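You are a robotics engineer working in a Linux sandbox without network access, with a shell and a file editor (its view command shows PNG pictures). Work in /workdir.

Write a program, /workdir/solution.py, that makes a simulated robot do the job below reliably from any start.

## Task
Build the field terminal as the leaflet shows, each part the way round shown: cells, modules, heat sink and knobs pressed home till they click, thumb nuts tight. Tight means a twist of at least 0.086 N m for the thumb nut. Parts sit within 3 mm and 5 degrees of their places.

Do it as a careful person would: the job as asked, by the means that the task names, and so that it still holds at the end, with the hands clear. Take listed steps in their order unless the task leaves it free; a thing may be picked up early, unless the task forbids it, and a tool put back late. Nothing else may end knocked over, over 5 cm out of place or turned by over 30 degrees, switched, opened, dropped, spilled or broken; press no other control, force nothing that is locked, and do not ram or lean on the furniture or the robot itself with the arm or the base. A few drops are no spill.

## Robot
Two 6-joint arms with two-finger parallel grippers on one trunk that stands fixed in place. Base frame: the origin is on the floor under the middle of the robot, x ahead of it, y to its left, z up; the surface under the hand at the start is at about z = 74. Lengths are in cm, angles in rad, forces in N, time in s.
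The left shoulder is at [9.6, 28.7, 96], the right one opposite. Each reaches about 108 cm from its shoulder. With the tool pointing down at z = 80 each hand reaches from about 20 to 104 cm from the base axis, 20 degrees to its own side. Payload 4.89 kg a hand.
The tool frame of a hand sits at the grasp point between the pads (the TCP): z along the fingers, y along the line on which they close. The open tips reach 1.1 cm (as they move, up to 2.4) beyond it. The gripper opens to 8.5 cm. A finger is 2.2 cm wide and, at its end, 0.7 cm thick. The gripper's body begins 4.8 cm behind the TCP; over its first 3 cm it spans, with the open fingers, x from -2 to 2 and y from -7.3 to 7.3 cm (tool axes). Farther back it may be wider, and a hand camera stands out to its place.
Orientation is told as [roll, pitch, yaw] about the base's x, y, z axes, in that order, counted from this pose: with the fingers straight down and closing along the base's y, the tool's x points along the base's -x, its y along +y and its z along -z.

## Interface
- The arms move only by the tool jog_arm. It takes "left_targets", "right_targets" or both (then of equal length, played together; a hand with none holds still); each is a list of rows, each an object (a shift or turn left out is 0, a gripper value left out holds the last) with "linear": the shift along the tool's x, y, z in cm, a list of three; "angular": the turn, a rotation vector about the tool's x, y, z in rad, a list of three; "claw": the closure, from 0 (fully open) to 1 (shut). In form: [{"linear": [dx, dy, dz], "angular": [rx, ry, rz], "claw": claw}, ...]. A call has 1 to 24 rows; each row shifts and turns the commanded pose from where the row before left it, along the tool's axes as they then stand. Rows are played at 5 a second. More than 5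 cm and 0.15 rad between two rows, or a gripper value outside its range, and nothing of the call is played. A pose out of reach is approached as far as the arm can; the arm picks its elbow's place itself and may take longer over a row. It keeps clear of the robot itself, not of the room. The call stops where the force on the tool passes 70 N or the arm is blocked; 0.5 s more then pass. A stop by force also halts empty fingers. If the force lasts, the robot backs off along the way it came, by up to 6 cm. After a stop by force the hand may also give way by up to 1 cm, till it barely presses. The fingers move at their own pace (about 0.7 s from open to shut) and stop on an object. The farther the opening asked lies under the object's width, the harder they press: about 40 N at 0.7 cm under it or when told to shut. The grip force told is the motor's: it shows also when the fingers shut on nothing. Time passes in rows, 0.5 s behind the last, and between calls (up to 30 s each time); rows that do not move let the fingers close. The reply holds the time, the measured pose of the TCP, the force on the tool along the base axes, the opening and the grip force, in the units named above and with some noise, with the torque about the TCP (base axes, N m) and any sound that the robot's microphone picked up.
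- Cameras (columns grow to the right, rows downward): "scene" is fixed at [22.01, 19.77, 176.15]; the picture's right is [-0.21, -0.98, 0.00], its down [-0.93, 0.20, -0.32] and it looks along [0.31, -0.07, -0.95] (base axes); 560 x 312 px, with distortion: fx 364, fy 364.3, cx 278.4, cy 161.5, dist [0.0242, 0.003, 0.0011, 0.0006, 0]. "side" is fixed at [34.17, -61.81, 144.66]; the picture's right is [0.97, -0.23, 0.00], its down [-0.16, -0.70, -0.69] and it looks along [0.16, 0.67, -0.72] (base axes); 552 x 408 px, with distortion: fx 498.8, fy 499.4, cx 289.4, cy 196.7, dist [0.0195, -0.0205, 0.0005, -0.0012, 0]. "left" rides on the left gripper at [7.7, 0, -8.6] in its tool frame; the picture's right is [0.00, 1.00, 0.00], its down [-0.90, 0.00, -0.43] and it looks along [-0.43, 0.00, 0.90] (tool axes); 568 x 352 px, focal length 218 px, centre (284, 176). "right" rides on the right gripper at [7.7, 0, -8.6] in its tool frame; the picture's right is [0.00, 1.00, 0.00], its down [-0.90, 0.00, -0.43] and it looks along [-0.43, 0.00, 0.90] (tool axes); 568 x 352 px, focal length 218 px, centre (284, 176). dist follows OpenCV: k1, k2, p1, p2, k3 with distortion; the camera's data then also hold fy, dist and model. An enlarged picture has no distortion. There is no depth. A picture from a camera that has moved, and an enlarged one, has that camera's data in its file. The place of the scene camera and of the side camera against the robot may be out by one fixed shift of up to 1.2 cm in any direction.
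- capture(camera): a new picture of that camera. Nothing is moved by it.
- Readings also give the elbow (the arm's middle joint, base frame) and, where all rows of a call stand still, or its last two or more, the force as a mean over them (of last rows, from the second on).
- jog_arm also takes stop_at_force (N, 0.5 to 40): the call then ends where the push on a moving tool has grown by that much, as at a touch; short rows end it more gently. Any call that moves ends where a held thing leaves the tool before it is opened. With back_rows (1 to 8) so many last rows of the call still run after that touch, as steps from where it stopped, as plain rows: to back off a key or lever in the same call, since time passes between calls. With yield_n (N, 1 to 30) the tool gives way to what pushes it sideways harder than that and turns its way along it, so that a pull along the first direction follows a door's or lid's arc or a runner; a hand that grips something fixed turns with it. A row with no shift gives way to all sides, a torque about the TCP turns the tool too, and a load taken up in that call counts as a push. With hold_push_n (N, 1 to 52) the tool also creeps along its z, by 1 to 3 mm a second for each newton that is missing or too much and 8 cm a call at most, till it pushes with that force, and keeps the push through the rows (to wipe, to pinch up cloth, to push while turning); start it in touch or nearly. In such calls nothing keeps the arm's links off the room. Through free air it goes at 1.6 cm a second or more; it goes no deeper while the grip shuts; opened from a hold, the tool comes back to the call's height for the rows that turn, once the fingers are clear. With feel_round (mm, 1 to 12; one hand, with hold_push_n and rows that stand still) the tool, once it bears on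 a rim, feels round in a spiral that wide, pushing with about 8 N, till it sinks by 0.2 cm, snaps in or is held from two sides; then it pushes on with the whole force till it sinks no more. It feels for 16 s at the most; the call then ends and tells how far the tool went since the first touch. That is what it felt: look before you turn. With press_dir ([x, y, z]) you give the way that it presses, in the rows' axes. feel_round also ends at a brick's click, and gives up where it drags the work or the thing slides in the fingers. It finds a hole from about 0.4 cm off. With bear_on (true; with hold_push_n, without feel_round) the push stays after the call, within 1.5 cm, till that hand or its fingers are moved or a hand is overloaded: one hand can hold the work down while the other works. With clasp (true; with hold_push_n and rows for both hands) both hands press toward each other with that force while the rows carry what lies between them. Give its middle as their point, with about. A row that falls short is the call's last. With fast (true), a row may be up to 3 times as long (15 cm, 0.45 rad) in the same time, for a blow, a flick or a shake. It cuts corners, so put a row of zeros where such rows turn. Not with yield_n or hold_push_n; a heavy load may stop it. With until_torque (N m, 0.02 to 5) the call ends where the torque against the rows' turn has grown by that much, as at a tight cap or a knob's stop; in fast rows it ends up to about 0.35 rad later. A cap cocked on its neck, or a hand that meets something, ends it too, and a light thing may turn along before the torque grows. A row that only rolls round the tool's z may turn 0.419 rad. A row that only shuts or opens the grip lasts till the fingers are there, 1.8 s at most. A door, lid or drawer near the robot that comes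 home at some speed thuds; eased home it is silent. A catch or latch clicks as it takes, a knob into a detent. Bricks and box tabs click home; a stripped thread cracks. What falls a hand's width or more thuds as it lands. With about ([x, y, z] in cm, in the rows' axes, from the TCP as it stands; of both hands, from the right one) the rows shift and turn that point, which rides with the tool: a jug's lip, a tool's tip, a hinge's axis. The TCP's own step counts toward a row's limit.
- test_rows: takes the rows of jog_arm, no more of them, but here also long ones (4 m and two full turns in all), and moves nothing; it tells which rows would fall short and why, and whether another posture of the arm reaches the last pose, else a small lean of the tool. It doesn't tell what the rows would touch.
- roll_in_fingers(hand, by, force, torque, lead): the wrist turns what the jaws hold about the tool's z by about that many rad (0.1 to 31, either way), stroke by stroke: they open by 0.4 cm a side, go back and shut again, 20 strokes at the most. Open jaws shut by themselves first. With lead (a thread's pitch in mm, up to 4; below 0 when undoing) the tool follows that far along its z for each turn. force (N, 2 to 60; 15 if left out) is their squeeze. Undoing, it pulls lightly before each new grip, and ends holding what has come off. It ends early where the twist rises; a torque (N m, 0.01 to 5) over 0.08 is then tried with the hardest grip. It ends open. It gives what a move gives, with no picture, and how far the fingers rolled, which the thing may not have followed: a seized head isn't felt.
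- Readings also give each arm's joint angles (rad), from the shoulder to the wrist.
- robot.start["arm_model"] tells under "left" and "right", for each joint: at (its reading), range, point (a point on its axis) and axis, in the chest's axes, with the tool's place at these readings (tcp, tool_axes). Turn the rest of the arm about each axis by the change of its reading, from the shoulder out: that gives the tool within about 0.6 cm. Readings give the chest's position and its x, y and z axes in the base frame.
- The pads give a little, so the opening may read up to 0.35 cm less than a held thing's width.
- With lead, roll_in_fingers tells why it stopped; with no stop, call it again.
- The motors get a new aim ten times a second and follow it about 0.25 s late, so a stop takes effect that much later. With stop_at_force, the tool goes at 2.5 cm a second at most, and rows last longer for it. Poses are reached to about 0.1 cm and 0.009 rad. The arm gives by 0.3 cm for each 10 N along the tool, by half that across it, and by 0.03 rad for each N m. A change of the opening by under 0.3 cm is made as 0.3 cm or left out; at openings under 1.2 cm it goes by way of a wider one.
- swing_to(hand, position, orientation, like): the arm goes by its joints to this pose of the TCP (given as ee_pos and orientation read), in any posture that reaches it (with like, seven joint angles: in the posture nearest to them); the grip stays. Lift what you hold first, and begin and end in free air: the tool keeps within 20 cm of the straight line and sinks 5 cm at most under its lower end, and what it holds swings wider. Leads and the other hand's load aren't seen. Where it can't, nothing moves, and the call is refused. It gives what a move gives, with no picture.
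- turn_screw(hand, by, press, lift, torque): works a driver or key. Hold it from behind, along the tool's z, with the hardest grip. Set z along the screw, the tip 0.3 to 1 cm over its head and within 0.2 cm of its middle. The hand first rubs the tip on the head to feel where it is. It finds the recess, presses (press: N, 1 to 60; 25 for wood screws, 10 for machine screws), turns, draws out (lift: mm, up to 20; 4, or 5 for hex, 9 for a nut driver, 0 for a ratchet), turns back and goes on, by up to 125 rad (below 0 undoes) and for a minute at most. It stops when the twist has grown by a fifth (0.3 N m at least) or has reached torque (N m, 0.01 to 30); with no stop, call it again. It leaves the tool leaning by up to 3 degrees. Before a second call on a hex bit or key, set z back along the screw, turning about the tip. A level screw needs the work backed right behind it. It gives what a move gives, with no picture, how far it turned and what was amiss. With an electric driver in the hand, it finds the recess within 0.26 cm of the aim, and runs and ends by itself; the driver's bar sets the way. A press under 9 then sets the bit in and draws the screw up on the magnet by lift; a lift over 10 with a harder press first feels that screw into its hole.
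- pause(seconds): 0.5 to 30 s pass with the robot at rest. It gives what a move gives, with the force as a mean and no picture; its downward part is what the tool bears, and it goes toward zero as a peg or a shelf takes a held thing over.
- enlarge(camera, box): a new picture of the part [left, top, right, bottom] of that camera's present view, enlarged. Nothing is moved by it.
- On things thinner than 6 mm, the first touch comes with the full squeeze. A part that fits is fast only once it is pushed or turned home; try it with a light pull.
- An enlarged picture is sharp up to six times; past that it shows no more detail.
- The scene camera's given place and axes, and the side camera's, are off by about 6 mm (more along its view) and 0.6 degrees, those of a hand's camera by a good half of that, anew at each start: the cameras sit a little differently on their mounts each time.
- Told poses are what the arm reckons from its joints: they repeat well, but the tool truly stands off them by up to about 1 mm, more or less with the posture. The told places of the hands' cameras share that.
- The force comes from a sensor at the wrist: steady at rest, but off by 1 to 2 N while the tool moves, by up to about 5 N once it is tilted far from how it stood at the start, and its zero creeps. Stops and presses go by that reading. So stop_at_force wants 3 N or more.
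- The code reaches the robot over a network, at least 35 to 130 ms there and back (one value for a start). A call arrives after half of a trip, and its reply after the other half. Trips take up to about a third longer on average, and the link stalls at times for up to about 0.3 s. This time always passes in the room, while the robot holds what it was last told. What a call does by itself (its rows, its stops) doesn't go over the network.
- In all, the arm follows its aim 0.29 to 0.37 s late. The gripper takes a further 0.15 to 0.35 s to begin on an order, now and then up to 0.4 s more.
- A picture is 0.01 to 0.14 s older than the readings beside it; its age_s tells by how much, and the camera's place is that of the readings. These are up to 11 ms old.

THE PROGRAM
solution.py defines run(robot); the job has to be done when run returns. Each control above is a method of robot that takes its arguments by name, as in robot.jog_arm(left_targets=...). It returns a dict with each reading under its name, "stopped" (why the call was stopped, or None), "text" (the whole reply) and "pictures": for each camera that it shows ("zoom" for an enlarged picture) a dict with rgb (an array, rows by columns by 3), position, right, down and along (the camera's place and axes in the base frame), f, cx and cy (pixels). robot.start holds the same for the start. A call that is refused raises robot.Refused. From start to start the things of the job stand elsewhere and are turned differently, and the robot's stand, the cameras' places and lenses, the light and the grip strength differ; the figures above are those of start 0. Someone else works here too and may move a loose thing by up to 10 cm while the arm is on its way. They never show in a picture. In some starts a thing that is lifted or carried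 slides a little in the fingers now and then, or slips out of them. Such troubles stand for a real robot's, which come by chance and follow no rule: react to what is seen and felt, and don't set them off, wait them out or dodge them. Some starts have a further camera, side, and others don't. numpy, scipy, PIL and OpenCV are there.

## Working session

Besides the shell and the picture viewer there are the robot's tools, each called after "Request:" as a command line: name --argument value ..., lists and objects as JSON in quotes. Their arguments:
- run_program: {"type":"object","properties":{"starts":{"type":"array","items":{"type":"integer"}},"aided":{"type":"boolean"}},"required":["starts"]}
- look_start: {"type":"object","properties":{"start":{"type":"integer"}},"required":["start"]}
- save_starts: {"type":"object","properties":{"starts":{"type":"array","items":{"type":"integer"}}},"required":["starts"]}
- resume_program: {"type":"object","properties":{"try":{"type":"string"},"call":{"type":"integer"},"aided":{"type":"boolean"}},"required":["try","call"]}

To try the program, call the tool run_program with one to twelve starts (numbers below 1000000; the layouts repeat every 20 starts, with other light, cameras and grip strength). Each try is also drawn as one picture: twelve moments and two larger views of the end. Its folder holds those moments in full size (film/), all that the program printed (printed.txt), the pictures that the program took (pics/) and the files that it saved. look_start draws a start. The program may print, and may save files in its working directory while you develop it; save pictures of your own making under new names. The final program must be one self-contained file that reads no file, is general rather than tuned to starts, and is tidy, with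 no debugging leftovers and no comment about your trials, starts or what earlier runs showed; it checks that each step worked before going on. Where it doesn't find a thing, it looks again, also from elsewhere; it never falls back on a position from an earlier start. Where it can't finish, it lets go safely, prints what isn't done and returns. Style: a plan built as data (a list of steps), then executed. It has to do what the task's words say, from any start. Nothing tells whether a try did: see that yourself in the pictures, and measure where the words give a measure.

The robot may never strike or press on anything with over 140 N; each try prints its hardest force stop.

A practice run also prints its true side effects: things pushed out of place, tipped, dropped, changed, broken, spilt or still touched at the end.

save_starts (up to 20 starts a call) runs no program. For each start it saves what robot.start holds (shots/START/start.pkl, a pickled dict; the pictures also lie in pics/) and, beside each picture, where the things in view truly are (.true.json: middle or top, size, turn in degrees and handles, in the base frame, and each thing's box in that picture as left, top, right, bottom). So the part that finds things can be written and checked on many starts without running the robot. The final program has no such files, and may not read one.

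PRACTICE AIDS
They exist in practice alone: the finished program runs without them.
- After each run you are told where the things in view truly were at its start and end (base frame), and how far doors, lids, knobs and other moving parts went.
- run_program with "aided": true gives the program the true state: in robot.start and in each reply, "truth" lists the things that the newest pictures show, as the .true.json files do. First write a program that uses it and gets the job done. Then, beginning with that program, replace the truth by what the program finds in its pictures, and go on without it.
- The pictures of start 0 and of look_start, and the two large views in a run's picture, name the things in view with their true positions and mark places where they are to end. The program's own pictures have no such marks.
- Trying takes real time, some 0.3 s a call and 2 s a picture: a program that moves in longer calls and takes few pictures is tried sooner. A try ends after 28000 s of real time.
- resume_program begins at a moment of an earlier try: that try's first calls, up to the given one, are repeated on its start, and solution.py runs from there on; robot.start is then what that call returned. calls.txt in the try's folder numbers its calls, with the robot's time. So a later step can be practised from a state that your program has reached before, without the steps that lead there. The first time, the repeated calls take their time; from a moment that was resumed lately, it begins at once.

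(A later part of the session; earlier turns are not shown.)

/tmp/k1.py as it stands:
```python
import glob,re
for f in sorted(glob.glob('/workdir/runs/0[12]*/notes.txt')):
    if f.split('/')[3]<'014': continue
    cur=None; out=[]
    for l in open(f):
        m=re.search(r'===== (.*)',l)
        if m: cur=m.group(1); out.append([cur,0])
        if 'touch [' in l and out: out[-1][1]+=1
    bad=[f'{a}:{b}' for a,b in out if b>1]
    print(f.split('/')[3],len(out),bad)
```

Request:
run_program --starts '[88,89,90,91,92,93,94,95,96,97,98,99]'

```text
start 88: the program ran to its end; ended at 1810 s after 666 calls; force stops 0; side effects: none; picture: runs/024_start88/film.png
truly, at the start (base frame, cm): terminal case middle [63.5, -4.5, 76.6], turned -90.0 degrees; round speaker middle [66.7, -32.6, 74.6], turned -56.0 degrees; keyboard unit middle [44.0, -8.3, 74.5], turned -154.0 degrees; display unit middle [62.9, -21.1, 74.4], turned -108.0 degrees; face plate middle [71.7, 14.7, 75.5], turned -91.0 degrees; battery cell middle [42.7, -33.0, 74.9], turned 138.0 degrees; battery cell middle [77.8, -30.8, 74.9], turned -148.0 degrees; processor module middle [63.4, -40.4, 74.5], turned -134.0 degrees; heat sink middle [42.5, -20.7, 74.6], turned -54.0 degrees; radio module middle [88.3, -30.2, 74.5], turned 92.0 degrees; thumb nut middle [53.0, 19.2, 74.5], turned 67.0 degrees; thumb nut middle [60.3, 28.5, 74.5], turned 65.0 degrees; thumb nut middle [79.0, 1.0, 74.5], turned -71.0 degrees; thumb nut middle [45.0, 9.3, 74.5], turned 101.0 degrees; encoder knob middle [75.8, -12.8, 74.7], turned 31.0 degrees; encoder knob middle [72.5, -21.9, 74.7], turned -15.0 degrees
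truly, at the end (base frame, cm): terminal case middle [63.5, -4.5, 76.6], turned -90.0 degrees; round speaker middle [63.8, -4.4, 75.2], turned 3.0 degrees; keyboard unit middle [59.4, -4.5, 77.2], turned -90.0 degrees; display unit middle [67.6, -4.5, 77.1], turned -90.0 degrees; face plate middle [63.6, -4.5, 77.9], turned -90.0 degrees; battery cell middle [60.4, -4.5, 75.6], turned -90.0 degrees; battery cell middle [57.3, -4.5, 75.6], turned -90.0 degrees; processor module middle [68.3, -2.2, 75.1], turned -90.0 degrees; heat sink middle [68.3, -2.5, 76.0], turned -90.0 degrees; thumb nut middle [71.3, -9.9, 78.8], turned 25.0 degrees; thumb nut middle [55.8, 1.0, 78.8], turned -24.0 degrees; thumb nut middle [71.3, 1.0, 78.8], turned -128.0 degrees; thumb nut middle [55.8, -9.9, 78.8], turned 60.0 degrees; encoder knob middle [63.5, -8.6, 79.0], turned 91.0 degrees; encoder knob middle [63.5, -0.4, 79.0], turned 9.0 degrees; yellow plug middle [53.8, -55.0, 74.6], turned 90.0 degrees
The terminal is built.

start 89: the program ran to its end; ended at 1671 s after 600 calls; force stops 0; side effects: none; picture: runs/024_start89/film.png
truly, at the start (base frame, cm): terminal case middle [64.1, 5.6, 76.6], turned -90.0 degrees; round speaker middle [78.2, 1.3, 74.6], turned -66.0 degrees; keyboard unit middle [46.1, 6.3, 74.5], turned 47.0 degrees; display unit middle [72.2, -11.0, 74.4], turned 80.0 degrees; face plate middle [62.2, 20.7, 75.5], turned -88.0 degrees; battery cell middle [61.9, -9.2, 74.9], turned -122.0 degrees; battery cell middle [35.7, -8.0, 74.9], turned 58.0 degrees; processor module middle [76.3, -20.9, 74.5], turned 150.0 degrees; heat sink middle [86.3, -24.5, 74.6], turned -26.0 degrees; radio module middle [66.7, -26.3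, 74.5], turned 7.0 degrees; thumb nut middle [48.0, 32.2, 74.5], turned 40.0 degrees; thumb nut middle [61.8, 36.3, 74.5], turned -58.0 degrees; thumb nut middle [36.9, 22.7, 74.5], turned 119.0 degrees; thumb nut middle [68.8, 41.5, 74.5], turned -88.0 degrees; encoder knob middle [76.2, 14.2, 74.7], turned 35.0 degrees; encoder knob middle [78.5, -8.5, 74.7], turned 174.0 degrees
truly, at the end (base frame, cm): terminal case middle [64.1, 5.7, 76.6], turned -90.0 degrees; round speaker middle [64.4, 5.7, 75.2], turned -66.0 degrees; keyboard unit middle [60.0, 5.7, 77.2], turned -90.0 degrees; display unit middle [68.2, 5.7, 77.1], turned 90.0 degrees; face plate middle [64.1, 5.7, 77.9], turned -90.0 degrees; battery cell middle [61.0, 5.7, 75.6], turned -90.0 degrees; battery cell middle [57.9, 5.7, 75.6], turned -90.0 degrees; processor module middle [68.9, 8.0, 75.1], turned -90.0 degrees; heat sink middle [68.9, 7.7, 76.0], turned 0.0 degrees; radio module middle [68.9, 2.9, 75.1], turned -90.0 degrees; thumb nut middle [56.3, 11.2, 78.8], turned -14.0 degrees; thumb nut middle [71.8, 0.2, 78.8], turned -127.0 degrees; thumb nut middle [56.3, 0.3, 78.8], turned 75.0 degrees; thumb nut middle [71.8, 11.1, 78.8], turned -145.0 degrees; encoder knob middle [64.1, 9.8, 79.0], turned -20.0 degrees; encoder knob middle [64.1, 1.6, 79.0], turned -159.0 degrees
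The terminal is built.

start 90: the program ran to its end; ended at 1768 s after 668 calls; force stops 0; side effects: none; picture: runs/024_start90/film.png
truly, at the start (base frame, cm): terminal case middle [63.5, -4.5, 76.6], turned -90.0 degrees; round speaker middle [78.5, 7.9, 74.6], turned 71.0 degrees; keyboard unit middle [47.1, -18.3, 74.5], turned 147.0 degrees; display unit middle [62.6, -20.5, 74.4], turned -157.0 degrees; face plate middle [63.0, 13.5, 75.5], turned -69.0 degrees; battery cell middle [76.0, -32.7, 74.9], turned -58.0 degrees; battery cell middle [59.8, -39.5, 74.9], turned -156.0 degrees; processor module middle [43.8, -31.5, 74.5], turned -130.0 degrees; heat sink middle [75.2, -19.7, 74.6], turned -75.0 degrees; radio module middle [90.7, -32.1, 74.5], turned 158.0 degrees; thumb nut middle [49.8, 24.5, 74.5], turned -147.0 degrees; thumb nut middle [72.3, 29.8, 74.5], turned -36.0 degrees; thumb nut middle [41.9, 19.9, 74.5], turned 26.0 degrees; thumb nut middle [85.7, 24.7, 74.5], turned -153.0 degrees; encoder knob middle [44.4, 6.6, 74.7], turned 82.0 degrees; encoder knob middle [78.7, -10.3, 74.7], turned -94.0 degrees
truly, at the end (base frame, cm): terminal case middle [63.4, -4.3, 76.6], turned -91.0 degrees; round speaker middle [63.8, -4.3, 75.2], turned 70.0 degrees; keyboard unit middle [59.4, -4.2, 77.2], turned -91.0 degrees; display unit middle [67.6, -4.3, 77.1], turned -90.0 degrees; face plate middle [63.5, -4.2, 77.9], turned -90.0 degrees; battery cell middle [57.2, -4.2, 75.6], turned -91.0 degrees; battery cell middle [60.3, -4.2, 75.6], turned -91.0 degrees; processor module middle [68.3, -2.0, 75.1], turned -91.0 degrees; heat sink middle [68.3, -2.3, 76.0], turned 180.0 degrees; thumb nut middle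 [71.2, 1.1, 78.8], turned 140.0 degrees; thumb nut middle [55.7, 1.3, 78.8], turned -87.0 degrees; thumb nut middle [55.6, -9.6, 78.8], turned -28.0 degrees; thumb nut middle [71.1, -9.8, 78.8], turned -172.0 degrees; encoder knob middle [63.5, -0.2, 79.0], turned 82.0 degrees; encoder knob middle [63.4, -8.4, 79.0], turned -65.0 degrees; yellow plug middle [53.8, -55.0, 74.6], turned 90.0 degrees
The terminal is built.

start 91: the program ran to its end; ended at 1534 s after 583 calls; force stops 0; side effects: none; picture: runs/024_start91/film.png
truly, at the start (base frame, cm): terminal case middle [54.9, -3.1, 76.6], turned 92.0 degrees; round speaker middle [79.4, -25.1, 74.6], turned 176.0 degrees; keyboard unit middle [53.7, -19.4, 74.5], turned -85.0 degrees; display unit middle [35.6, -20.5, 74.4], turned 75.0 degrees; face plate middle [61.8, 13.5, 75.5], turned -97.0 degrees; battery cell middle [46.9, -16.3, 74.9], turned 92.0 degrees; battery cell middle [70.5, -17.3, 74.9], turned -67.0 degrees; processor module middle [73.4, -27.4, 74.5], turned -148.0 degrees; heat sink middle [78.9, -9.7, 74.6], turned 30.0 degrees; radio module middle [78.5, -15.8, 74.5], turned 47.0 degrees; thumb nut middle [43.9, 7.1, 74.5], turned 61.0 degrees; thumb nut middle [70.0, 37.2, 74.5], turned -87.0 degrees; thumb nut middle [73.0, -4.9, 74.5], turned 88.0 degrees; thumb nut middle [56.6, 25.4, 74.5], turned 6.0 degrees; encoder knob middle [76.9, 12.7, 74.7], turned -93.0 degrees; encoder knob middle [60.6, 25.1, 74.7], turned 179.0 degrees
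truly, at the end (base frame, cm): terminal case middle [54.8, -2.7, 76.6], turned 93.0 degrees; round speaker middle [54.4, -2.7, 75.2], turned 178.0 degrees; keyboard unit middle [58.9, -2.5, 77.2], turned 93.0 degrees; display unit middle [50.7, -2.9, 77.1], turned 92.0 degrees; face plate middle [54.7, -2.7, 77.9], turned 93.0 degrees; battery cell middle [57.9, -2.5, 75.6], turned 92.0 degrees; battery cell middle [61.0, -2.4, 75.6], turned 92.0 degrees; processor module middle [50.1, -5.2, 75.1], turned 92.0 degrees; heat sink middle [50.1, -4.9, 76.0], turned 3.0 degrees; radio module middle [49.8, -0.1, 75.1], turned 92.0 degrees; thumb nut middle [62.3, 3.1, 78.8], turned 55.0 degrees; thumb nut middle [47.3, -8.5, 78.8], turned -172.0 degrees; thumb nut middle [46.8, 2.4, 78.8], turned 61.0 degrees; thumb nut middle [62.8, -7.8, 78.8], turned -46.0 degrees; encoder knob middle [54.6, 1.4, 79.0], turned -121.0 degrees; encoder knob middle [55.0, -6.8, 79.0], turned 150.0 degrees
The terminal is built.

start 92: the program ran to its end; ended at 1642 s after 615 calls; force stops 0; side effects: none; picture: runs/024_start92/film.png
truly, at the start (base frame, cm): terminal case middle [57.9, 11.5, 76.6], turned -94.0 degrees; round speaker middle [73.2, 14.5, 74.6], turned 127.0 degrees; keyboard unit middle [51.4, -6.5, 74.5], turned -129.0 degrees; display unit middle [70.7, -6.4, 74.4], turned -81.0 degrees; face plate middle [58.7, 32.8, 75.5], turned -80.0 degrees; battery cell middle [36.5, -7.2, 74.9], turned 113.0 degrees; battery cell middle [75.5, -16.4, 74.9], turned 149.0 degrees; processor module middle [39.2, -15.3, 74.5], turned -146.0 degrees; heat sink middle [39.3, 9.1, 74.6], turned 87.0 degrees; radio module middle [73.9, 8.5,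 74.5], turned -23.0 degrees; thumb nut middle [73.1, 33.7, 74.5], turned -101.0 degrees; thumb nut middle [37.3, 17.5, 74.5], turned -149.0 degrees; thumb nut middle [42.6, 34.7, 74.5], turned 58.0 degrees; thumb nut middle [73.6, 27.3, 74.5], turned -136.0 degrees; encoder knob middle [66.3, 46.9, 74.7], turned -162.0 degrees; encoder knob middle [72.6, 46.2, 74.7], turned -85.0 degrees
truly, at the end (base frame, cm): terminal case middle [57.8, 11.7, 76.6], turned -93.0 degrees; round speaker middle [58.2, 11.7, 75.2], turned 124.0 degrees; keyboard unit middle [53.7, 11.9, 77.2], turned -93.0 degrees; display unit middle [61.9, 11.5, 77.1], turned -93.0 degrees; face plate middle [57.9, 11.7, 77.9], turned -92.0 degrees; battery cell middle [51.7, 12.0, 75.6], turned -93.0 degrees; battery cell middle [54.8, 11.9, 75.6], turned -92.0 degrees; processor module middle [62.7, 13.8, 75.1], turned -93.0 degrees; heat sink middle [62.7, 13.5, 76.0], turned 87.0 degrees; radio module middle [62.5, 8.7, 75.1], turned -92.0 degrees; thumb nut middle [50.3, 17.5, 78.8], turned -113.0 degrees; thumb nut middle [65.8, 16.8, 78.8], turned -165.0 degrees; thumb nut middle [49.9, 6.6, 78.8], turned -19.0 degrees; thumb nut middle [65.3, 5.9, 78.8], turned 167.0 degrees; encoder knob middle [58.0, 15.8, 79.0], turned -177.0 degrees; encoder knob middle [57.7, 7.6, 79.0], turned -115.0 degrees
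The terminal is built.

start 93: the program ran to its end; ended at 1597 s after 571 calls; force stops 0; side effects: none; picture: runs/024_start93/film.png
truly, at the start (base frame, cm): terminal case middle [68.5, 1.3, 76.6], turned -90.0 degrees; round speaker middle [78.5, -27.8, 74.6], turned 75.0 degrees; keyboard unit middle [46.6, -1.4, 74.5], turned 91.0 degrees; display unit middle [73.8, -16.5, 74.4], turned -73.0 degrees; face plate middle [71.1, 18.3, 75.5], turned -94.0 degrees; battery cell middle [86.7, -24.4, 74.9], turned 56.0 degrees; battery cell middle [54.8, -32.9, 74.9], turned -165.0 degrees; processor module middle [58.3, -12.9, 74.5], turned 8.0 degrees; heat sink middle [83.9, -5.0, 74.6], turned 142.0 degrees; radio module middle [50.0, -24.4, 74.5], turned -114.0 degrees; thumb nut middle [43.4, 8.7, 74.5], turned 13.0 degrees; thumb nut middle [83.3, 27.0, 74.5], turned -131.0 degrees; thumb nut middle [42.2, 19.7, 74.5], turned -135.0 degrees; thumb nut middle [53.7, -1.0, 74.5], turned -30.0 degrees; encoder knob middle [56.8, 9.0, 74.7], turned 64.0 degrees; encoder knob middle [52.9, 24.9, 74.7], turned -9.0 degrees
truly, at the end (base frame, cm): terminal case middle [68.5, 1.5, 76.6], turned -90.0 degrees; round speaker middle [68.7, 1.5, 75.2], turned 120.0 degrees; keyboard unit middle [64.4, 1.4, 77.2], turned -89.0 degrees; display unit middle [72.6, 1.5, 77.1], turned 91.0 degrees; face plate middle [68.5, 1.5, 77.9], turned -89.0 degrees; battery cell middle [65.4, 1.5, 75.6], turned -90.0 degrees; battery cell middle [62.3, 1.4, 75.6], turned -90.0 degrees; processor module middle [73.3, 3.8, 75.1], turned -90.0 degrees; heat sink middle [73.3, 3.5, 76.0], turned -180.0 degrees; radio module middle [73.3, -1.3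, 75.1], turned -90.0 degrees; thumb nut middle [76.2, 7.0, 78.8], turned -18.0 degrees; thumb nut middle [76.3, -3.9, 78.8], turned -159.0 degrees; thumb nut middle [60.8, -4.0, 78.8], turned -170.0 degrees; thumb nut middle [60.7, 6.9, 78.8], turned -76.0 degrees; encoder knob middle [68.4, 5.6, 79.0], turned 65.0 degrees; encoder knob middle [68.5, -2.6, 79.0], turned -39.0 degrees
The terminal is built.

start 94: the program ran to its end; ended at 1685 s after 639 calls; force stops 0; side effects: none; picture: runs/024_start94/film.png
truly, at the start (base frame, cm): terminal case middle [64.2, 17.3, 76.6], turned -94.0 degrees; round speaker middle [78.6, 25.7, 74.6], turned 175.0 degrees; keyboard unit middle [58.7, 2.3, 74.5], turned -71.0 degrees; display unit middle [70.3, -7.8, 74.4], turned -172.0 degrees; face plate middle [64.8, 34.6, 75.5], turned -96.0 degrees; battery cell middle [64.8, -20.1, 74.9], turned -61.0 degrees; battery cell middle [44.9, 5.5, 74.9], turned -132.0 degrees; processor module middle [49.5, 25.6, 74.5], turned 15.0 degrees; heat sink middle [50.7, -6.0, 74.6], turned -71.0 degrees; radio module middle [81.0, -13.1, 74.5], turned -149.0 degrees; thumb nut middle [45.0, 35.5, 74.5], turned 77.0 degrees; thumb nut middle [77.8, 35.2, 74.5], turned -82.0 degrees; thumb nut middle [78.1, 16.5, 74.5], turned -17.0 degrees; thumb nut middle [43.9, 39.7, 74.5], turned 157.0 degrees; encoder knob middle [70.0, 55.7, 74.7], turned -126.0 degrees; encoder knob middle [78.6, 10.8, 74.7], turned -159.0 degrees
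truly, at the end (base frame, cm): terminal case middle [64.2, 17.3, 76.6], turned -93.0 degrees; round speaker middle [64.6, 17.3, 75.2], turned 172.0 degrees; keyboard unit middle [60.2, 17.5, 77.2], turned -93.0 degrees; display unit middle [68.3, 17.1, 77.1], turned -93.0 degrees; face plate middle [64.3, 17.3, 77.9], turned -93.0 degrees; battery cell middle [58.0, 17.6, 75.6], turned -93.0 degrees; battery cell middle [61.1, 17.4, 75.6], turned -93.0 degrees; processor module middle [69.1, 19.3, 75.1], turned -93.0 degrees; heat sink middle [69.1, 19.0, 76.0], turned -93.0 degrees; thumb nut middle [72.3, 22.3, 78.8], turned 123.0 degrees; thumb nut middle [56.8, 23.1, 78.8], turned -87.0 degrees; thumb nut middle [71.7, 11.4, 78.8], turned -54.0 degrees; thumb nut middle [56.2, 12.3, 78.8], turned 102.0 degrees; encoder knob middle [64.4, 21.4, 79.0], turned -159.0 degrees; encoder knob middle [64.0, 13.2, 79.0], turned -152.0 degrees; swab tube middle [60.2, 59.0, 77.3], turned -90.0 degrees
The terminal is built.

start 95: the program ran to its end; ended at 1705 s after 622 calls; force stops 0; side effects: none; picture: runs/024_start95/film.png
truly, at the start (base frame, cm): terminal case middle [69.5, -3.1, 76.6], turned -97.0 degrees; round speaker middle [86.2, -29.7, 74.6], turned -39.0 degrees; keyboard unit middle [52.4, -2.4, 74.5], turned -67.0 degrees; display unit middle [78.4, -19.2, 74.4], turned 92.0 degrees; face plate middle [66.2, 15.1, 75.5], turned -91.0 degrees; battery cell middle [64.8, -19.8, 74.9], turned -48.0 degrees; battery cell middle [82.7, 0.6, 74.9], turned -104.0 degrees; processor module middle [79.0, -30.8, 74.5], turned 164.0 degrees; heat sink middle [88.9, -35.0, 74.6], turned 120.0 degrees; radio module middle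 [73.1, -39.5, 74.5], turned 146.0 degrees; thumb nut middle [53.7, 14.4, 74.5], turned -40.0 degrees; thumb nut middle [66.2, 28.3, 74.5], turned -170.0 degrees; thumb nut middle [89.5, 19.1, 74.5], turned 127.0 degrees; thumb nut middle [79.6, 11.5, 74.5], turned 15.0 degrees; encoder knob middle [82.5, 26.6, 74.7], turned -34.0 degrees; encoder knob middle [76.1, 26.3, 74.7], turned 41.0 degrees
truly, at the end (base frame, cm): terminal case middle [69.4, -3.1, 76.6], turned -97.0 degrees; round speaker middle [69.7, -3.1, 75.2], turned -46.0 degrees; keyboard unit middle [65.4, -2.5, 77.2], turned -97.0 degrees; display unit middle [73.5, -3.6, 77.1], turned 83.0 degrees; face plate middle [69.4, -3.1, 77.9], turned -97.0 degrees; battery cell middle [63.3, -2.3, 75.6], turned -98.0 degrees; battery cell middle [66.4, -2.7, 75.6], turned -97.0 degrees; processor module middle [74.5, -1.4, 75.1], turned -98.0 degrees; heat sink middle [74.4, -1.7, 76.0], turned -97.0 degrees; radio module middle [73.8, -6.5, 75.1], turned -97.0 degrees; thumb nut middle [77.8, 1.3, 78.8], turned -62.0 degrees; thumb nut middle [62.4, 3.3, 78.8], turned 179.0 degrees; thumb nut middle [61.0, -7.5, 78.8], turned 136.0 degrees; thumb nut middle [76.4, -9.5, 78.8], turned -93.0 degrees; encoder knob middle [70.0, 1.0, 79.0], turned -71.0 degrees; encoder knob middle [68.9, -7.1, 79.0], turned 4.0 degrees
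The terminal is built.

start 96: the program ran to its end; ended at 1627 s after 592 calls; force stops 0; side effects: none; picture: runs/024_start96/film.png
truly, at the start (base frame, cm): terminal case middle [64.2, 2.3, 76.6], turned -83.0 degrees; round speaker middle [77.6, -15.5, 74.6], turned 85.0 degrees; keyboard unit middle [47.4, 9.8, 74.5], turned 90.0 degrees; display unit middle [51.0, -14.1, 74.4], turned 24.0 degrees; face plate middle [62.1, 19.8, 75.5], turned -90.0 degrees; battery cell middle [87.5, -27.9, 74.9], turned -18.0 degrees; battery cell middle [64.1, -34.9, 74.9], turned 127.0 degrees; processor module middle [71.4, -18.9, 74.5], turned -14.0 degrees; heat sink middle [69.7, -12.6, 74.6], turned 174.0 degrees; radio module middle [54.1, -36.1, 74.5], turned 124.0 degrees; thumb nut middle [69.0, 37.9, 74.5], turned 95.0 degrees; thumb nut middle [78.9, 16.8, 74.5], turned 12.0 degrees; thumb nut middle [87.8, 24.6, 74.5], turned 52.0 degrees; thumb nut middle [75.7, 27.7, 74.5], turned 41.0 degrees; encoder knob middle [44.5, 23.6, 74.7], turned -161.0 degrees; encoder knob middle [62.1, 31.8, 74.7], turned 36.0 degrees
truly, at the end (base frame, cm): terminal case middle [64.2, 2.4, 76.6], turned -84.0 degrees; round speaker middle [64.5, 2.5, 75.2], turned 91.0 degrees; keyboard unit middle [60.2, 1.9, 77.2], turned -84.0 degrees; display unit middle [68.3, 2.8, 77.1], turned 96.0 degrees; face plate middle [64.2, 2.4, 77.9], turned -84.0 degrees; battery cell middle [61.1, 2.1, 75.6], turned -84.0 degrees; battery cell middle [58.0, 1.7, 75.6], turned -84.0 degrees; processor module middle [68.7, 5.2, 75.1], turned -84.0 degrees; heat sink middle [68.8, 4.9, 76.0], turned 96.0 degrees; radio module middle [69.3, 0.2, 75.1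], turned -83.0 degrees; thumb nut middle [71.3, 8.7, 78.8], turned 28.0 degrees; thumb nut middle [72.5, -2.2, 78.8], turned -33.0 degrees; thumb nut middle [57.1, -3.9, 78.8], turned 51.0 degrees; thumb nut middle [55.9, 7.0, 78.8], turned -5.0 degrees; encoder knob middle [63.8, 6.5, 79.0], turned 176.0 degrees; encoder knob middle [64.6, -1.7, 79.0], turned 12.0 degrees
The terminal is built.

start 97: the program ran to its end; ended at 1643 s after 612 calls; force stops 0; side effects: none; picture: runs/024_start97/film.png
truly, at the start (base frame, cm): terminal case middle [66.7, 0.9, 76.6], turned -79.0 degrees; round speaker middle [53.9, -10.8, 74.6], turned 35.0 degrees; keyboard unit middle [75.5, -11.9, 74.5], turned -178.0 degrees; display unit middle [46.0, -18.8, 74.4], turned 112.0 degrees; face plate middle [65.2, 20.8, 75.5], turned -81.0 degrees; battery cell middle [67.0, -12.2, 74.9], turned 86.0 degrees; battery cell middle [56.8, -34.9, 74.9], turned 9.0 degrees; processor module middle [59.7, -12.9, 74.5], turned 161.0 degrees; heat sink middle [80.1, 3.4, 74.6], turned 71.0 degrees; radio module middle [77.8, -24.1, 74.5], turned -15.0 degrees; thumb nut middle [80.5, 22.7, 74.5], turned 162.0 degrees; thumb nut middle [92.5, 26.0, 74.5], turned 151.0 degrees; thumb nut middle [45.5, 15.8, 74.5], turned 25.0 degrees; thumb nut middle [83.9, 28.0, 74.5], turned 53.0 degrees; encoder knob middle [66.6, 33.2, 74.7], turned -5.0 degrees; encoder knob middle [40.1, 23.5, 74.7], turned 127.0 degrees
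truly, at the end (base frame, cm): terminal case middle [66.6, 1.1, 76.6], turned -78.0 degrees; round speaker middle [66.9, 1.1, 75.2], turned 32.0 degrees; keyboard unit middle [62.6, 0.3, 77.2], turned -79.0 degrees; display unit middle [70.7, 1.9, 77.1], turned -79.0 degrees; face plate middle [66.7, 1.1, 77.9], turned -78.0 degrees; battery cell middle [63.6, 0.4, 75.6], turned -78.0 degrees; battery cell middle [60.5, -0.2, 75.6], turned -79.0 degrees; processor module middle [70.8, 4.3, 75.1], turned -78.0 degrees; heat sink middle [70.9, 4.0, 76.0], turned 102.0 degrees; radio module middle [71.9, -0.7, 75.1], turned -79.0 degrees; thumb nut middle [75.3, -2.7, 78.8], turned 118.0 degrees; thumb nut middle [60.1, -5.8, 78.8], turned 157.0 degrees; thumb nut middle [73.1, 7.9, 78.8], turned -15.0 degrees; thumb nut middle [57.9, 4.9, 78.8], turned 107.0 degrees; encoder knob middle [65.8, 5.1, 79.0], turned -26.0 degrees; encoder knob middle [67.4, -3.0, 79.0], turned 126.0 degrees
The terminal is built.

start 98: the program ran to its end; ended at 1666 s after 620 calls; force stops 0; side effects: none; picture: runs/024_start98/film.png
truly, at the start (base frame, cm): terminal case middle [55.7, -3.6, 76.6], turned 91.0 degrees; round speaker middle [70.2, -16.8, 74.6], turned -148.0 degrees; keyboard unit middle [49.9, -19.4, 74.5], turned 48.0 degrees; display unit middle [71.3, 3.2, 74.4], turned 108.0 degrees; face plate middle [55.9, 14.1, 75.5], turned -89.0 degrees; battery cell middle [43.6, -34.5, 74.9], turned -28.0 degrees; battery cell middle [38.9, -14.7, 74.9], turned 2.0 degrees; processor module middle [63.3, -34.7, 74.5], turned -131.0 degrees; heat sink middle [50.9, -41.6, 74.6], turned 178.0 degrees; radio module middle [66.2, -27.2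, 74.5], turned 152.0 degrees; thumb nut middle [71.8, 24.8, 74.5], turned -99.0 degrees; thumb nut middle [32.2, 2.5, 74.5], turned -141.0 degrees; thumb nut middle [67.6, 12.1, 74.5], turned 162.0 degrees; thumb nut middle [42.1, 15.8, 74.5], turned -172.0 degrees; encoder knob middle [59.9, -20.7, 74.7], turned 36.0 degrees; encoder knob middle [68.0, -7.3, 74.7], turned 60.0 degrees
truly, at the end (base frame, cm): terminal case middle [55.6, -3.7, 76.6], turned 93.0 degrees; round speaker middle [55.3, -3.7, 75.2], turned -146.0 degrees; keyboard unit middle [59.7, -3.5, 77.2], turned 93.0 degrees; display unit middle [51.5, -3.9, 77.1], turned 93.0 degrees; face plate middle [55.6, -3.8, 77.9], turned 93.0 degrees; battery cell middle [61.8, -3.5, 75.6], turned 92.0 degrees; battery cell middle [58.7, -3.6, 75.6], turned 92.0 degrees; processor module middle [50.9, -6.2, 75.1], turned 93.0 degrees; heat sink middle [50.9, -5.9, 76.0], turned -178.0 degrees; radio module middle [50.6, -1.1, 75.1], turned 92.0 degrees; thumb nut middle [47.6, 1.4, 78.8], turned -171.0 degrees; thumb nut middle [63.1, 2.1, 78.8], turned -153.0 degrees; thumb nut middle [63.5, -8.8, 78.8], turned 108.0 degrees; thumb nut middle [48.1, -9.5, 78.8], turned 146.0 degrees; encoder knob middle [55.4, 0.4, 79.0], turned 55.0 degrees; encoder knob middle [55.7, -7.8, 79.0], turned 97.0 degrees
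The terminal is built.

start 99: the program ran to its end; ended at 1791 s after 665 calls; force stops 0; side effects: none; picture: runs/024_start99/film.png
truly, at the start (base frame, cm): terminal case middle [66.9, 1.8, 76.6], turned -96.0 degrees; round speaker middle [43.6, -0.2, 74.6], turned 47.0 degrees; keyboard unit middle [61.5, -13.2, 74.5], turned 126.0 degrees; display unit middle [58.9, -35.1, 74.4], turned -2.0 degrees; face plate middle [59.3, 22.2, 75.5], turned -98.0 degrees; battery cell middle [47.3, -13.3, 74.9], turned 16.0 degrees; battery cell middle [50.6, 9.7, 74.9], turned 88.0 degrees; processor module middle [86.6, -27.9, 74.5], turned -4.0 degrees; heat sink middle [69.9, -22.7, 74.6], turned 59.0 degrees; radio module middle [71.2, -14.6, 74.5], turned 177.0 degrees; thumb nut middle [65.0, 40.5, 74.5], turned 145.0 degrees; thumb nut middle [55.1, 6.0, 74.5], turned -7.0 degrees; thumb nut middle [81.9, 29.1, 74.5], turned 56.0 degrees; thumb nut middle [65.2, 35.7, 74.5], turned 161.0 degrees; encoder knob middle [79.8, 22.1, 74.7], turned -91.0 degrees; encoder knob middle [79.4, 9.7, 74.7], turned 6.0 degrees
truly, at the end (base frame, cm): terminal case middle [66.7, 2.1, 76.6], turned -98.0 degrees; round speaker middle [67.0, 2.0, 75.2], turned -1.0 degrees; keyboard unit middle [62.6, 2.6, 77.2], turned -97.0 degrees; display unit middle [70.8, 1.5, 77.1], turned 82.0 degrees; face plate middle [66.7, 2.1, 77.9], turned -98.0 degrees; battery cell middle [63.6, 2.5, 75.6], turned -98.0 degrees; battery cell middle [60.6, 2.9, 75.6], turned -97.0 degrees; processor module middle [71.8, 3.7, 75.1], turned -98.0 degrees; radio module middle [71.1, -1.3, 75.1], turned -98.0 degrees; thumb nut middle [75.1, 6.4, 78.8],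 turned 110.0 degrees; thumb nut middle [59.7, 8.5, 78.8], turned -19.0 degrees; thumb nut middle [73.7, -4.4, 78.8], turned 15.0 degrees; thumb nut middle [58.3, -2.3, 78.8], turned 130.0 degrees; encoder knob middle [67.3, 6.1, 79.0], turned -84.0 degrees; encoder knob middle [66.2, -2.0, 79.0], turned -31.0 degrees; yellow plug middle [53.8, -50.0, 74.6], turned 90.0 degrees
The terminal is built.
```

```bash
cd /workdir; grep -E "TROUBLE|Error|thud|changes|located|searched|touched on" runs/024_*/notes.txt | sed 's/runs\/024_start//; s/\/notes.txt//; s/; the commanded.*//' | cut -c1-150; python3 /tmp/k1.py | grep ^024; echo; grep -h "seated" runs/02[34]_*/notes.txt | awk '{print $NF}' | sort -n | head -12 | tr '\n' ' '; echo; grep -h "calibrated" runs/02[34]_*/notes.txt | awk '{print $NF}' | sort -n | head -8 | tr '\n' ' '; echo; grep -h "  case" runs/02[34]_*/notes.txt | awk '{print $NF}' | sort -n | head -20 | tr '\n' ' '; echo;  grep -h "close look" runs/02[34]_*/notes.txt | awk '{print $NF}' | sort -n | head -30 | tr '\n' ' '
```

```text
88:[91 147s]   located 0.77 [ 88.47 -30.41  74.44] 0.05 True
88:[105 190s]   changes False [(81.0, -34.1, 0.34), (88.8, -28.4, 0.16)]
88:[117 210s]   located 0.78 [ 82.26 -34.27  74.77] 0.02 True
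88:[206 392s] TROUBLE the right arm was stopped: stopped in row 9 (right hand): the held thing left the tool
88:[208 395s]   changes False [(77.9, -31.0, 0.65), (88.8, -28.3, 0.11)]
88:[214 403s]   located 0.77 [ 77.88 -31.08  74.87] 0.01 True
88:[289 547s] TROUBLE the speaker is not in the fingers as it should be
89:[244 430s]   touched on the way down [ 0.04 -0.01  2.6 ]
90:[91 140s]   located 0.66 [ 90.88 -31.7   74.46] 0.1 True
90:[178 308s] TROUBLE the right arm was stopped: stopped in row 7 (right hand): the held thing left the tool
90:[181 312s]   changes False [(76.2, -32.2, 0.62)]
90:[187 319s]   located 0.74 [ 76.45 -32.55  74.87] 0.0 True
90:[286 501s] TROUBLE the right arm was stopped: stopped in row 9 (right hand): the held thing left the tool
90:[289 511s]   changes True [(74.1, -6.9, 0.62)]
90:[295 519s]   located 0.87 [74.2  -6.92 74.53] 0.03 True
90:[369 651s] TROUBLE the right arm was stopped: stopped in row 6 (right hand): the held thing left the tool
90:[372 656s]   changes False [(46.7, -18.0, 0.18)]
90:[378 664s]   located 0.67 [ 47.01 -18.3   74.69] 0.01 True
90:[629 1548s]   located 0.77 [41.83 20.04 74.54] 0.07 True
91:[270 436s]   located 0.98 [ 35.71 -20.46  74.32] 0.01 True
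92:[169 291s] TROUBLE the right arm was stopped: stopped in row 6 (right hand): the held thing left the tool
92:[171 295s]   changes False [(39.7, -6.6, 0.6)]
92:[177 303s]   located 0.72 [39.84 -6.22 75.03] 0.07 True
94:[215 373s] TROUBLE the right arm was stopped: stopped in row 11 (right hand): the held thing left the tool
94:[217 377s]   changes True []
94:[219 380s]   changes False [(50.8, 17.6, 0.66)]
94:[226 394s]   located 0.95 [51.4  17.61 74.97] 0.0 True
95:[111 187s] TROUBLE the right arm was stopped: stopped in row 4 (right hand): the held thing left the tool
95:[113 191s]   changes False [(65.5, -38.4, 0.25)]
95:[119 199s]   located 0.94 [ 65.73 -37.48  74.57] 0.01 True
99:[261 476s] TROUBLE the right arm was stopped: stopped in row 10 (right hand): the held thing left the tool
99:[263 480s]   changes False [(69.9, -22.8, 0.72)]
99:[269 488s]   located 0.66 [ 70.04 -22.67  74.59] 0.02 True
99:[292 533s] TROUBLE the heat sink is not in the fingers as it should be
99:[333 609s]   located 0.93 [ 58.98 -35.18  74.44] 0.0 True
024_start88 17 []
024_start89 15 []
024_start90 18 []
024_start91 15 []
024_start92 16 []
024_start93 15 []
024_start94 16 ['radio module:4']
024_start95 16 []
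024_start96 15 []
024_start97 15 []
024_start98 15 ['processor module:3']
024_start99 17 []

0.81 0.83 0.83 0.84 0.84 0.85 0.85 0.85 0.85 0.85 0.85 0.85 
0.84 0.85 0.86 0.86 0.87 0.87 0.87 0.87 
0.67 0.7 0.7 0.72 0.73 0.73 0.73 0.74 0.75 0.75 0.75 0.75 0.76 0.76 0.76 0.77 0.77 0.77 0.77 0.77 
0.0 0.7 0.72 0.74 0.76 0.77 0.77 0.78 0.79 0.79 0.79 0.79 0.79 0.79 0.8 0.81 0.81 0.81 0.81 0.82 0.82 0.82 0.82 0.82 0.83 0.85 0.85 0.86 0.87 0.87 
```

```bash
cd /workdir && awk '/===== radio/{f=1} /===== proc/{f=0} f' runs/024_start94/notes.txt | grep -vE "  case|slide" | cut -c1-150; echo; awk '/===== proc/{f=1} /===== front/{f=0} f' runs/024_start98/notes.txt | grep -vE "  case|slide" | cut -c1-150; echo; grep -B6 -A8 "touched on" runs/024_start89/notes.txt | cut -c1-150; echo; awk '/===== radio/{f=1} /===== proc/{f=0} f' runs/024_start88/notes.txt | grep -vE "  case|slide|stray" | cut -c1-150 | head -30
```

```text
[81 117s] ===== radio module
[84 137s]   grasp [ 80.99 -13.04  74.52] 0.0 ('right', 1.57, 0, 0, 0, 0.0, 2.3)
[86 141s]   nearby [(0.8, 81.0, -12.9), (0.63, 74.7, -11.0)]
[87 141s]   close look [-0.02  0.12 -0.    0.    0.   -0.03] 0.99
[91 150s]   at grasp [-0.  0.  0. -0.  0.  0.] tool [ 0.04  0.01 -0.03] 0.98
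[92 152s]   shut 2.4 23.4 [ 0.   0.3 -0.4]
[93 152s]   load [-0.07  0.02  0.  ]/0.92 [-0.07  0.01  0.01]/0.95 [-0.09 -0.05  0.08]/0.95 [-0.01  0.03  0.  ]
[99 166s]   load [-0.02 -0.12  0.  ]/0.96 [-0.02 -0.03 -0.11]/0.96 [-0.01 -0.   -0.13]/0.98 [0.04 0.   0.02]
[103 173s]   align [0.   0.03 0.03] [-0. -0. -0.]
[104 176s]   touch [-0.01  0.04  0.31] [ 0.1 -0.2  1. ]
[105 178s]   push [-0.01  0.06  0.3 ] [-1.5 -1.   8. ]
[109 183s]   load [0.03 0.01 0.  ]/0.97 [ 0.03 -0.02  0.04]/0.97 [ 0.05  0.09 -0.09]/0.98 [0.04 0.01 0.  ]
[111 185s]   align [ 0.   -0.01 -0.05] [-0.  0.  0.]
[112 187s]   touch [ 0.   -0.02  0.55] [-0.1  0.4  1.2]
[113 189s]   push [ 0.01 -0.01  0.55] [-2.2 -1.7  8. ]
[117 194s]   load [-0.04 -0.04  0.  ]/0.96 [-0.04 -0.01 -0.03]/0.97 [-0.03  0.07 -0.12]/0.98 [0.03 0.01 0.  ]
[119 196s]   align [-0.   -0.03 -0.  ] [-0. -0.  0.]
[120 199s]   touch [0.02 0.01 0.33] [-0.1  0.4  1. ]
[121 201s]   push [0.03 0.03 0.31] [-1.2 -0.8  7.4]
[125 206s]   load [0.03 0.06 0.  ]/0.97 [0.02 0.   0.07]/0.96 [ 0.04  0.14 -0.08]/0.99 [0.03 0.01 0.  ]
[130 216s]   align [-0.03 -0.02  0.01] [-0.  0.  0.]
[131 218s]   touch [-0.04 -0.02  0.3 ] [0.1 0.2 0.8]
[132 220s]   push 15 0.27 [-4.  -2.9 15.2]
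[133 222s]    HEARD snap
[133 222s]   push 25 0.15 [-6.6 -5.2 24.6]
[134 223s]   eased [-1.5 -1.3  6. ] [-0.01 -0.05  0.17]
[140 232s]   seated [-0.    0.03  0.07  0.02  0.    0.  ] 0.97

[112 178s] ===== processor module
[114 181s]   grasp [ 63.29 -34.85  74.48] 0.0 ('right', 1.57, 0, -0.25, 0, 0.0, 1.4)
[116 185s]   nearby [(0.95, 63.3, -34.8)]
[117 185s]   close look [-0.04 -0.04 -0.    0.    0.    0.02] 0.95
[121 193s]   at grasp [ 0.01 -0.    0.02  0.   -0.    0.  ] tool [0.04 0.02 0.01] 0.96
[122 195s]   shut 4.2 24.8 [ 0.4 -0.1  0.5]
[123 195s]   load [-0.02 -0.    0.  ]/0.93 [-0.02 -0.01  0.  ]/0.93 [-0.03 -0.01  0.01]/0.92 [ 0.01  0.01 -0.  ]
[127 210s]   put down [ 38.99 -26.14  74.01] 0.0 -0.24
[129 215s]   grasp [ 38.99 -26.14  74.48] 0.0 ('right', 3.14, 0, 0, 0, 0.0, 2.4)
[131 219s]   nearby [(0.9, 39.0, -26.2)]
[132 219s]   close look [ 0.06 -0.03 -0.    0.   -0.    0.  ] 0.97
[136 228s]   at grasp [ 0.   -0.    0.04  0.   -0.    0.  ] tool [0.08 0.06 0.02] 0.86
[137 230s]   shut 3.19 25.1 [-0.3  0.7  0.4]
[138 230s]   load [-0.03  0.06  0.  ]/0.83 [-0.02  0.06  0.02]/0.84 [-0.02  0.08  0.02]/0.83 [0.03 0.01 0.  ]
[144 244s]   load [ 0.03 -0.03 -0.  ]/0.91 [-0.06 -0.03 -0.1 ]/0.96 [-0.07 -0.03 -0.1 ]/0.96 [ 0.   -0.01 -0.01]
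[149 253s]   align [ 0.01  0.   -0.02] [0. 0. 0.]
[150 255s]   touch [0.01 0.04 0.47] [-0.7  0.5 -0.6]
[151 257s]   push [0.01 0.05 0.29] [-2.1  0.3  7.8]
[155 262s]   load [-0.02 -0.   -0.  ]/0.92 [-0.07 -0.   -0.06]/0.96 [-0.08 -0.   -0.08]/0.96 [ 0.   -0.01 -0.  ]
[158 268s]   align [-0.01  0.01  0.03] [-0.  0. -0.]
[159 270s]   touch [0.   0.02 0.56] [0.3 0.3 0.7]
[160 272s]   push [0.01 0.02 0.56] [-1.7 -0.4  7.7]
[164 276s]   load [ 0.01 -0.02 -0.  ]/0.92 [-0.06 -0.02 -0.08]/0.95 [-0.07 -0.02 -0.09]/0.96 [ 0.   -0.01 -0.  ]
[167 281s]   align [ 0.03 -0.01  0.  ] [ 0. -0.  0.]
[168 284s]   touch [0.05 0.02 0.26] [0.3 0.4 1. ]
[169 286s]   push 15 0.23 [-3.  -1.5 14.8]
[170 288s]    HEARD snap
[170 288s]   push 25 0.13 [-5.4 -3.1 24.6]
[171 289s]   eased [0.1 0.1 0.2] [-0.05 -0.01  0.17]
[177 297s]   seated [-0.03 -0.   -0.03 -0.01  0.02  0.  ] 0.97

[236 418s]   case [-0.    0.01 -0.02 -0.   -0.    0.  ] 0.85
[237 418s]   seated [-0.02  0.06  0.    0.    0.    0.  ] 0.85
[237 418s] ===== heat sink
[239 420s]   grasp [ 86.35 -24.38  74.56] 0.0 ('right', 4.71, 0, 0, 0, 0.0, 1.4)
[241 424s]   nearby [(0.98, 86.3, -24.6)]
[242 424s]   close look [-0.13  0.01  0.   -0.    0.   -0.05] 0.97
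[244 430s]   touched on the way down [ 0.04 -0.01  2.6 ]
[245 432s]   grasp [ 86.29 -24.5   74.56] 0.0 ('right', 4.71, 0, 0.25, 0, 0.0, 1.3)
[247 434s]   nearby [(0.97, 86.2, -24.4)]
[248 434s]   close look [ 0.04 -0.03 -0.   -0.   -0.   -0.  ] 0.95
[252 442s]   at grasp [-0.01  0.02 -0.02 -0.    0.   -0.  ] tool [-0.06  0.01  0.02] 0.84
[253 444s]   shut 2.6 27.5 [-0.5  0.9  0. ]
[254 444s]   load [-0.04  0.    0.  ]/0.83 [-0.04  0.02  0.06]/0.83 [-0.05  0.03  0.07]/0.78 [-0.  0.  0.]
[254 444s]   slide [ 0.   -0.04 -0.  ]
[259 464s]   put down [ 60.04 -29.13  74.02] 0.0 0.25

[82 121s] ===== radio module
[91 147s]   located 0.77 [ 88.47 -30.41  74.44] 0.05 True
[91 147s]   grasp [ 88.5  -30.41  74.52] 0.0 ('right', 3.14, 0, 0.5, 0, 0.0, 0.7)
[93 160s]   nearby [(0.76, 88.4, -30.2)]
[94 160s]   close look [ 0.23  0.14  0.   -0.    0.    0.  ] 0.95
[98 171s]   at grasp [-0.01 -0.01  0.07 -0.    0.   -0.  ] tool [0.08 0.07 0.01] 0.05
[99 174s]   grasp [ 88.35 -30.19  74.52] 0.0 ('right', 0.0, 0, -0.5, 0, 0.0, 0.4)
[102 185s]   nearby []
[103 185s]   close look [0. 0. 0. 0. 0. 0.] 0.0
[105 190s]   changes False [(81.0, -34.1, 0.34), (88.8, -28.4, 0.16)]
[117 210s]   located 0.78 [ 82.26 -34.27  74.77] 0.02 True
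[117 210s]   grasp [ 82.26 -34.26  74.52] 0.0 ('right', 3.14, 0, -0.25, 0, 0.0, 1.4)
[119 222s]   nearby [(0.86, 82.4, -34.3), (0.58, 78.2, -33.5)]
[120 222s]   close look [ 0.02 -0.1   0.   -0.   -0.   -0.  ] 0.98
[124 232s]   at grasp [-0.    0.01 -0.   -0.   -0.   -0.  ] tool [ 0.13  0.1  -0.02] 0.92
[125 234s]   shut 3.2 31.5 [ 0.  -1.1  0.5]
[126 234s]   load [-0.   -0.13  0.  ]/0.95 [-0.01 -0.12 -0.01]/0.95 [-0.07 -0.14 -0.04]/0.95 [-0.02  0.01  0.01]
[131 252s]   put down [ 54.15 -39.5   73.98] 0.0 -0.25
[133 256s]   grasp [ 54.15 -39.5   74.52] 0.0 ('right', 4.71, 0, 0, 0, 0.0, 2.5)
[135 261s]   nearby [(0.89, 54.2, -39.5)]
[136 261s]   close look [ 0.03  0.04  0.   -0.    0.   -0.  ] 1.0
[140 270s]   at grasp [-0.01  0.    0.   -0.    0.   -0.  ] tool [ 0.01 -0.02  0.06] 0.88
[141 272s]   shut 2.4 31.8 [-0.3 -0.1  0.2]
[142 272s]   load [-0.04  0.01 -0.  ]/0.98 [-0.04 -0.04 -0.08]/0.99 [-0.06 -0.09 -0.22]/0.98 [ 0.03  0.02 -0.  ]
[149 288s]   load [ 0.1  -0.02  0.  ]/0.98 [ 0.09 -0.01  0.02]/0.98 [ 0.08 -0.09 -0.07]/0.98 [-0.02  0.01 -0.  ]
[152 294s]   align [0.   0.01 0.02] [ 0.    0.   -0.01]
[153 296s]   touch [0.02 0.01 0.15] [-0.1  0.4  1.1]
[154 298s]   push 15 0.11 [-3.9 -1.6 15.8]
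[155 300s]    HEARD snap
[155 300s]   push 25 0.02 [-6.5 -2.6 24.5]
```

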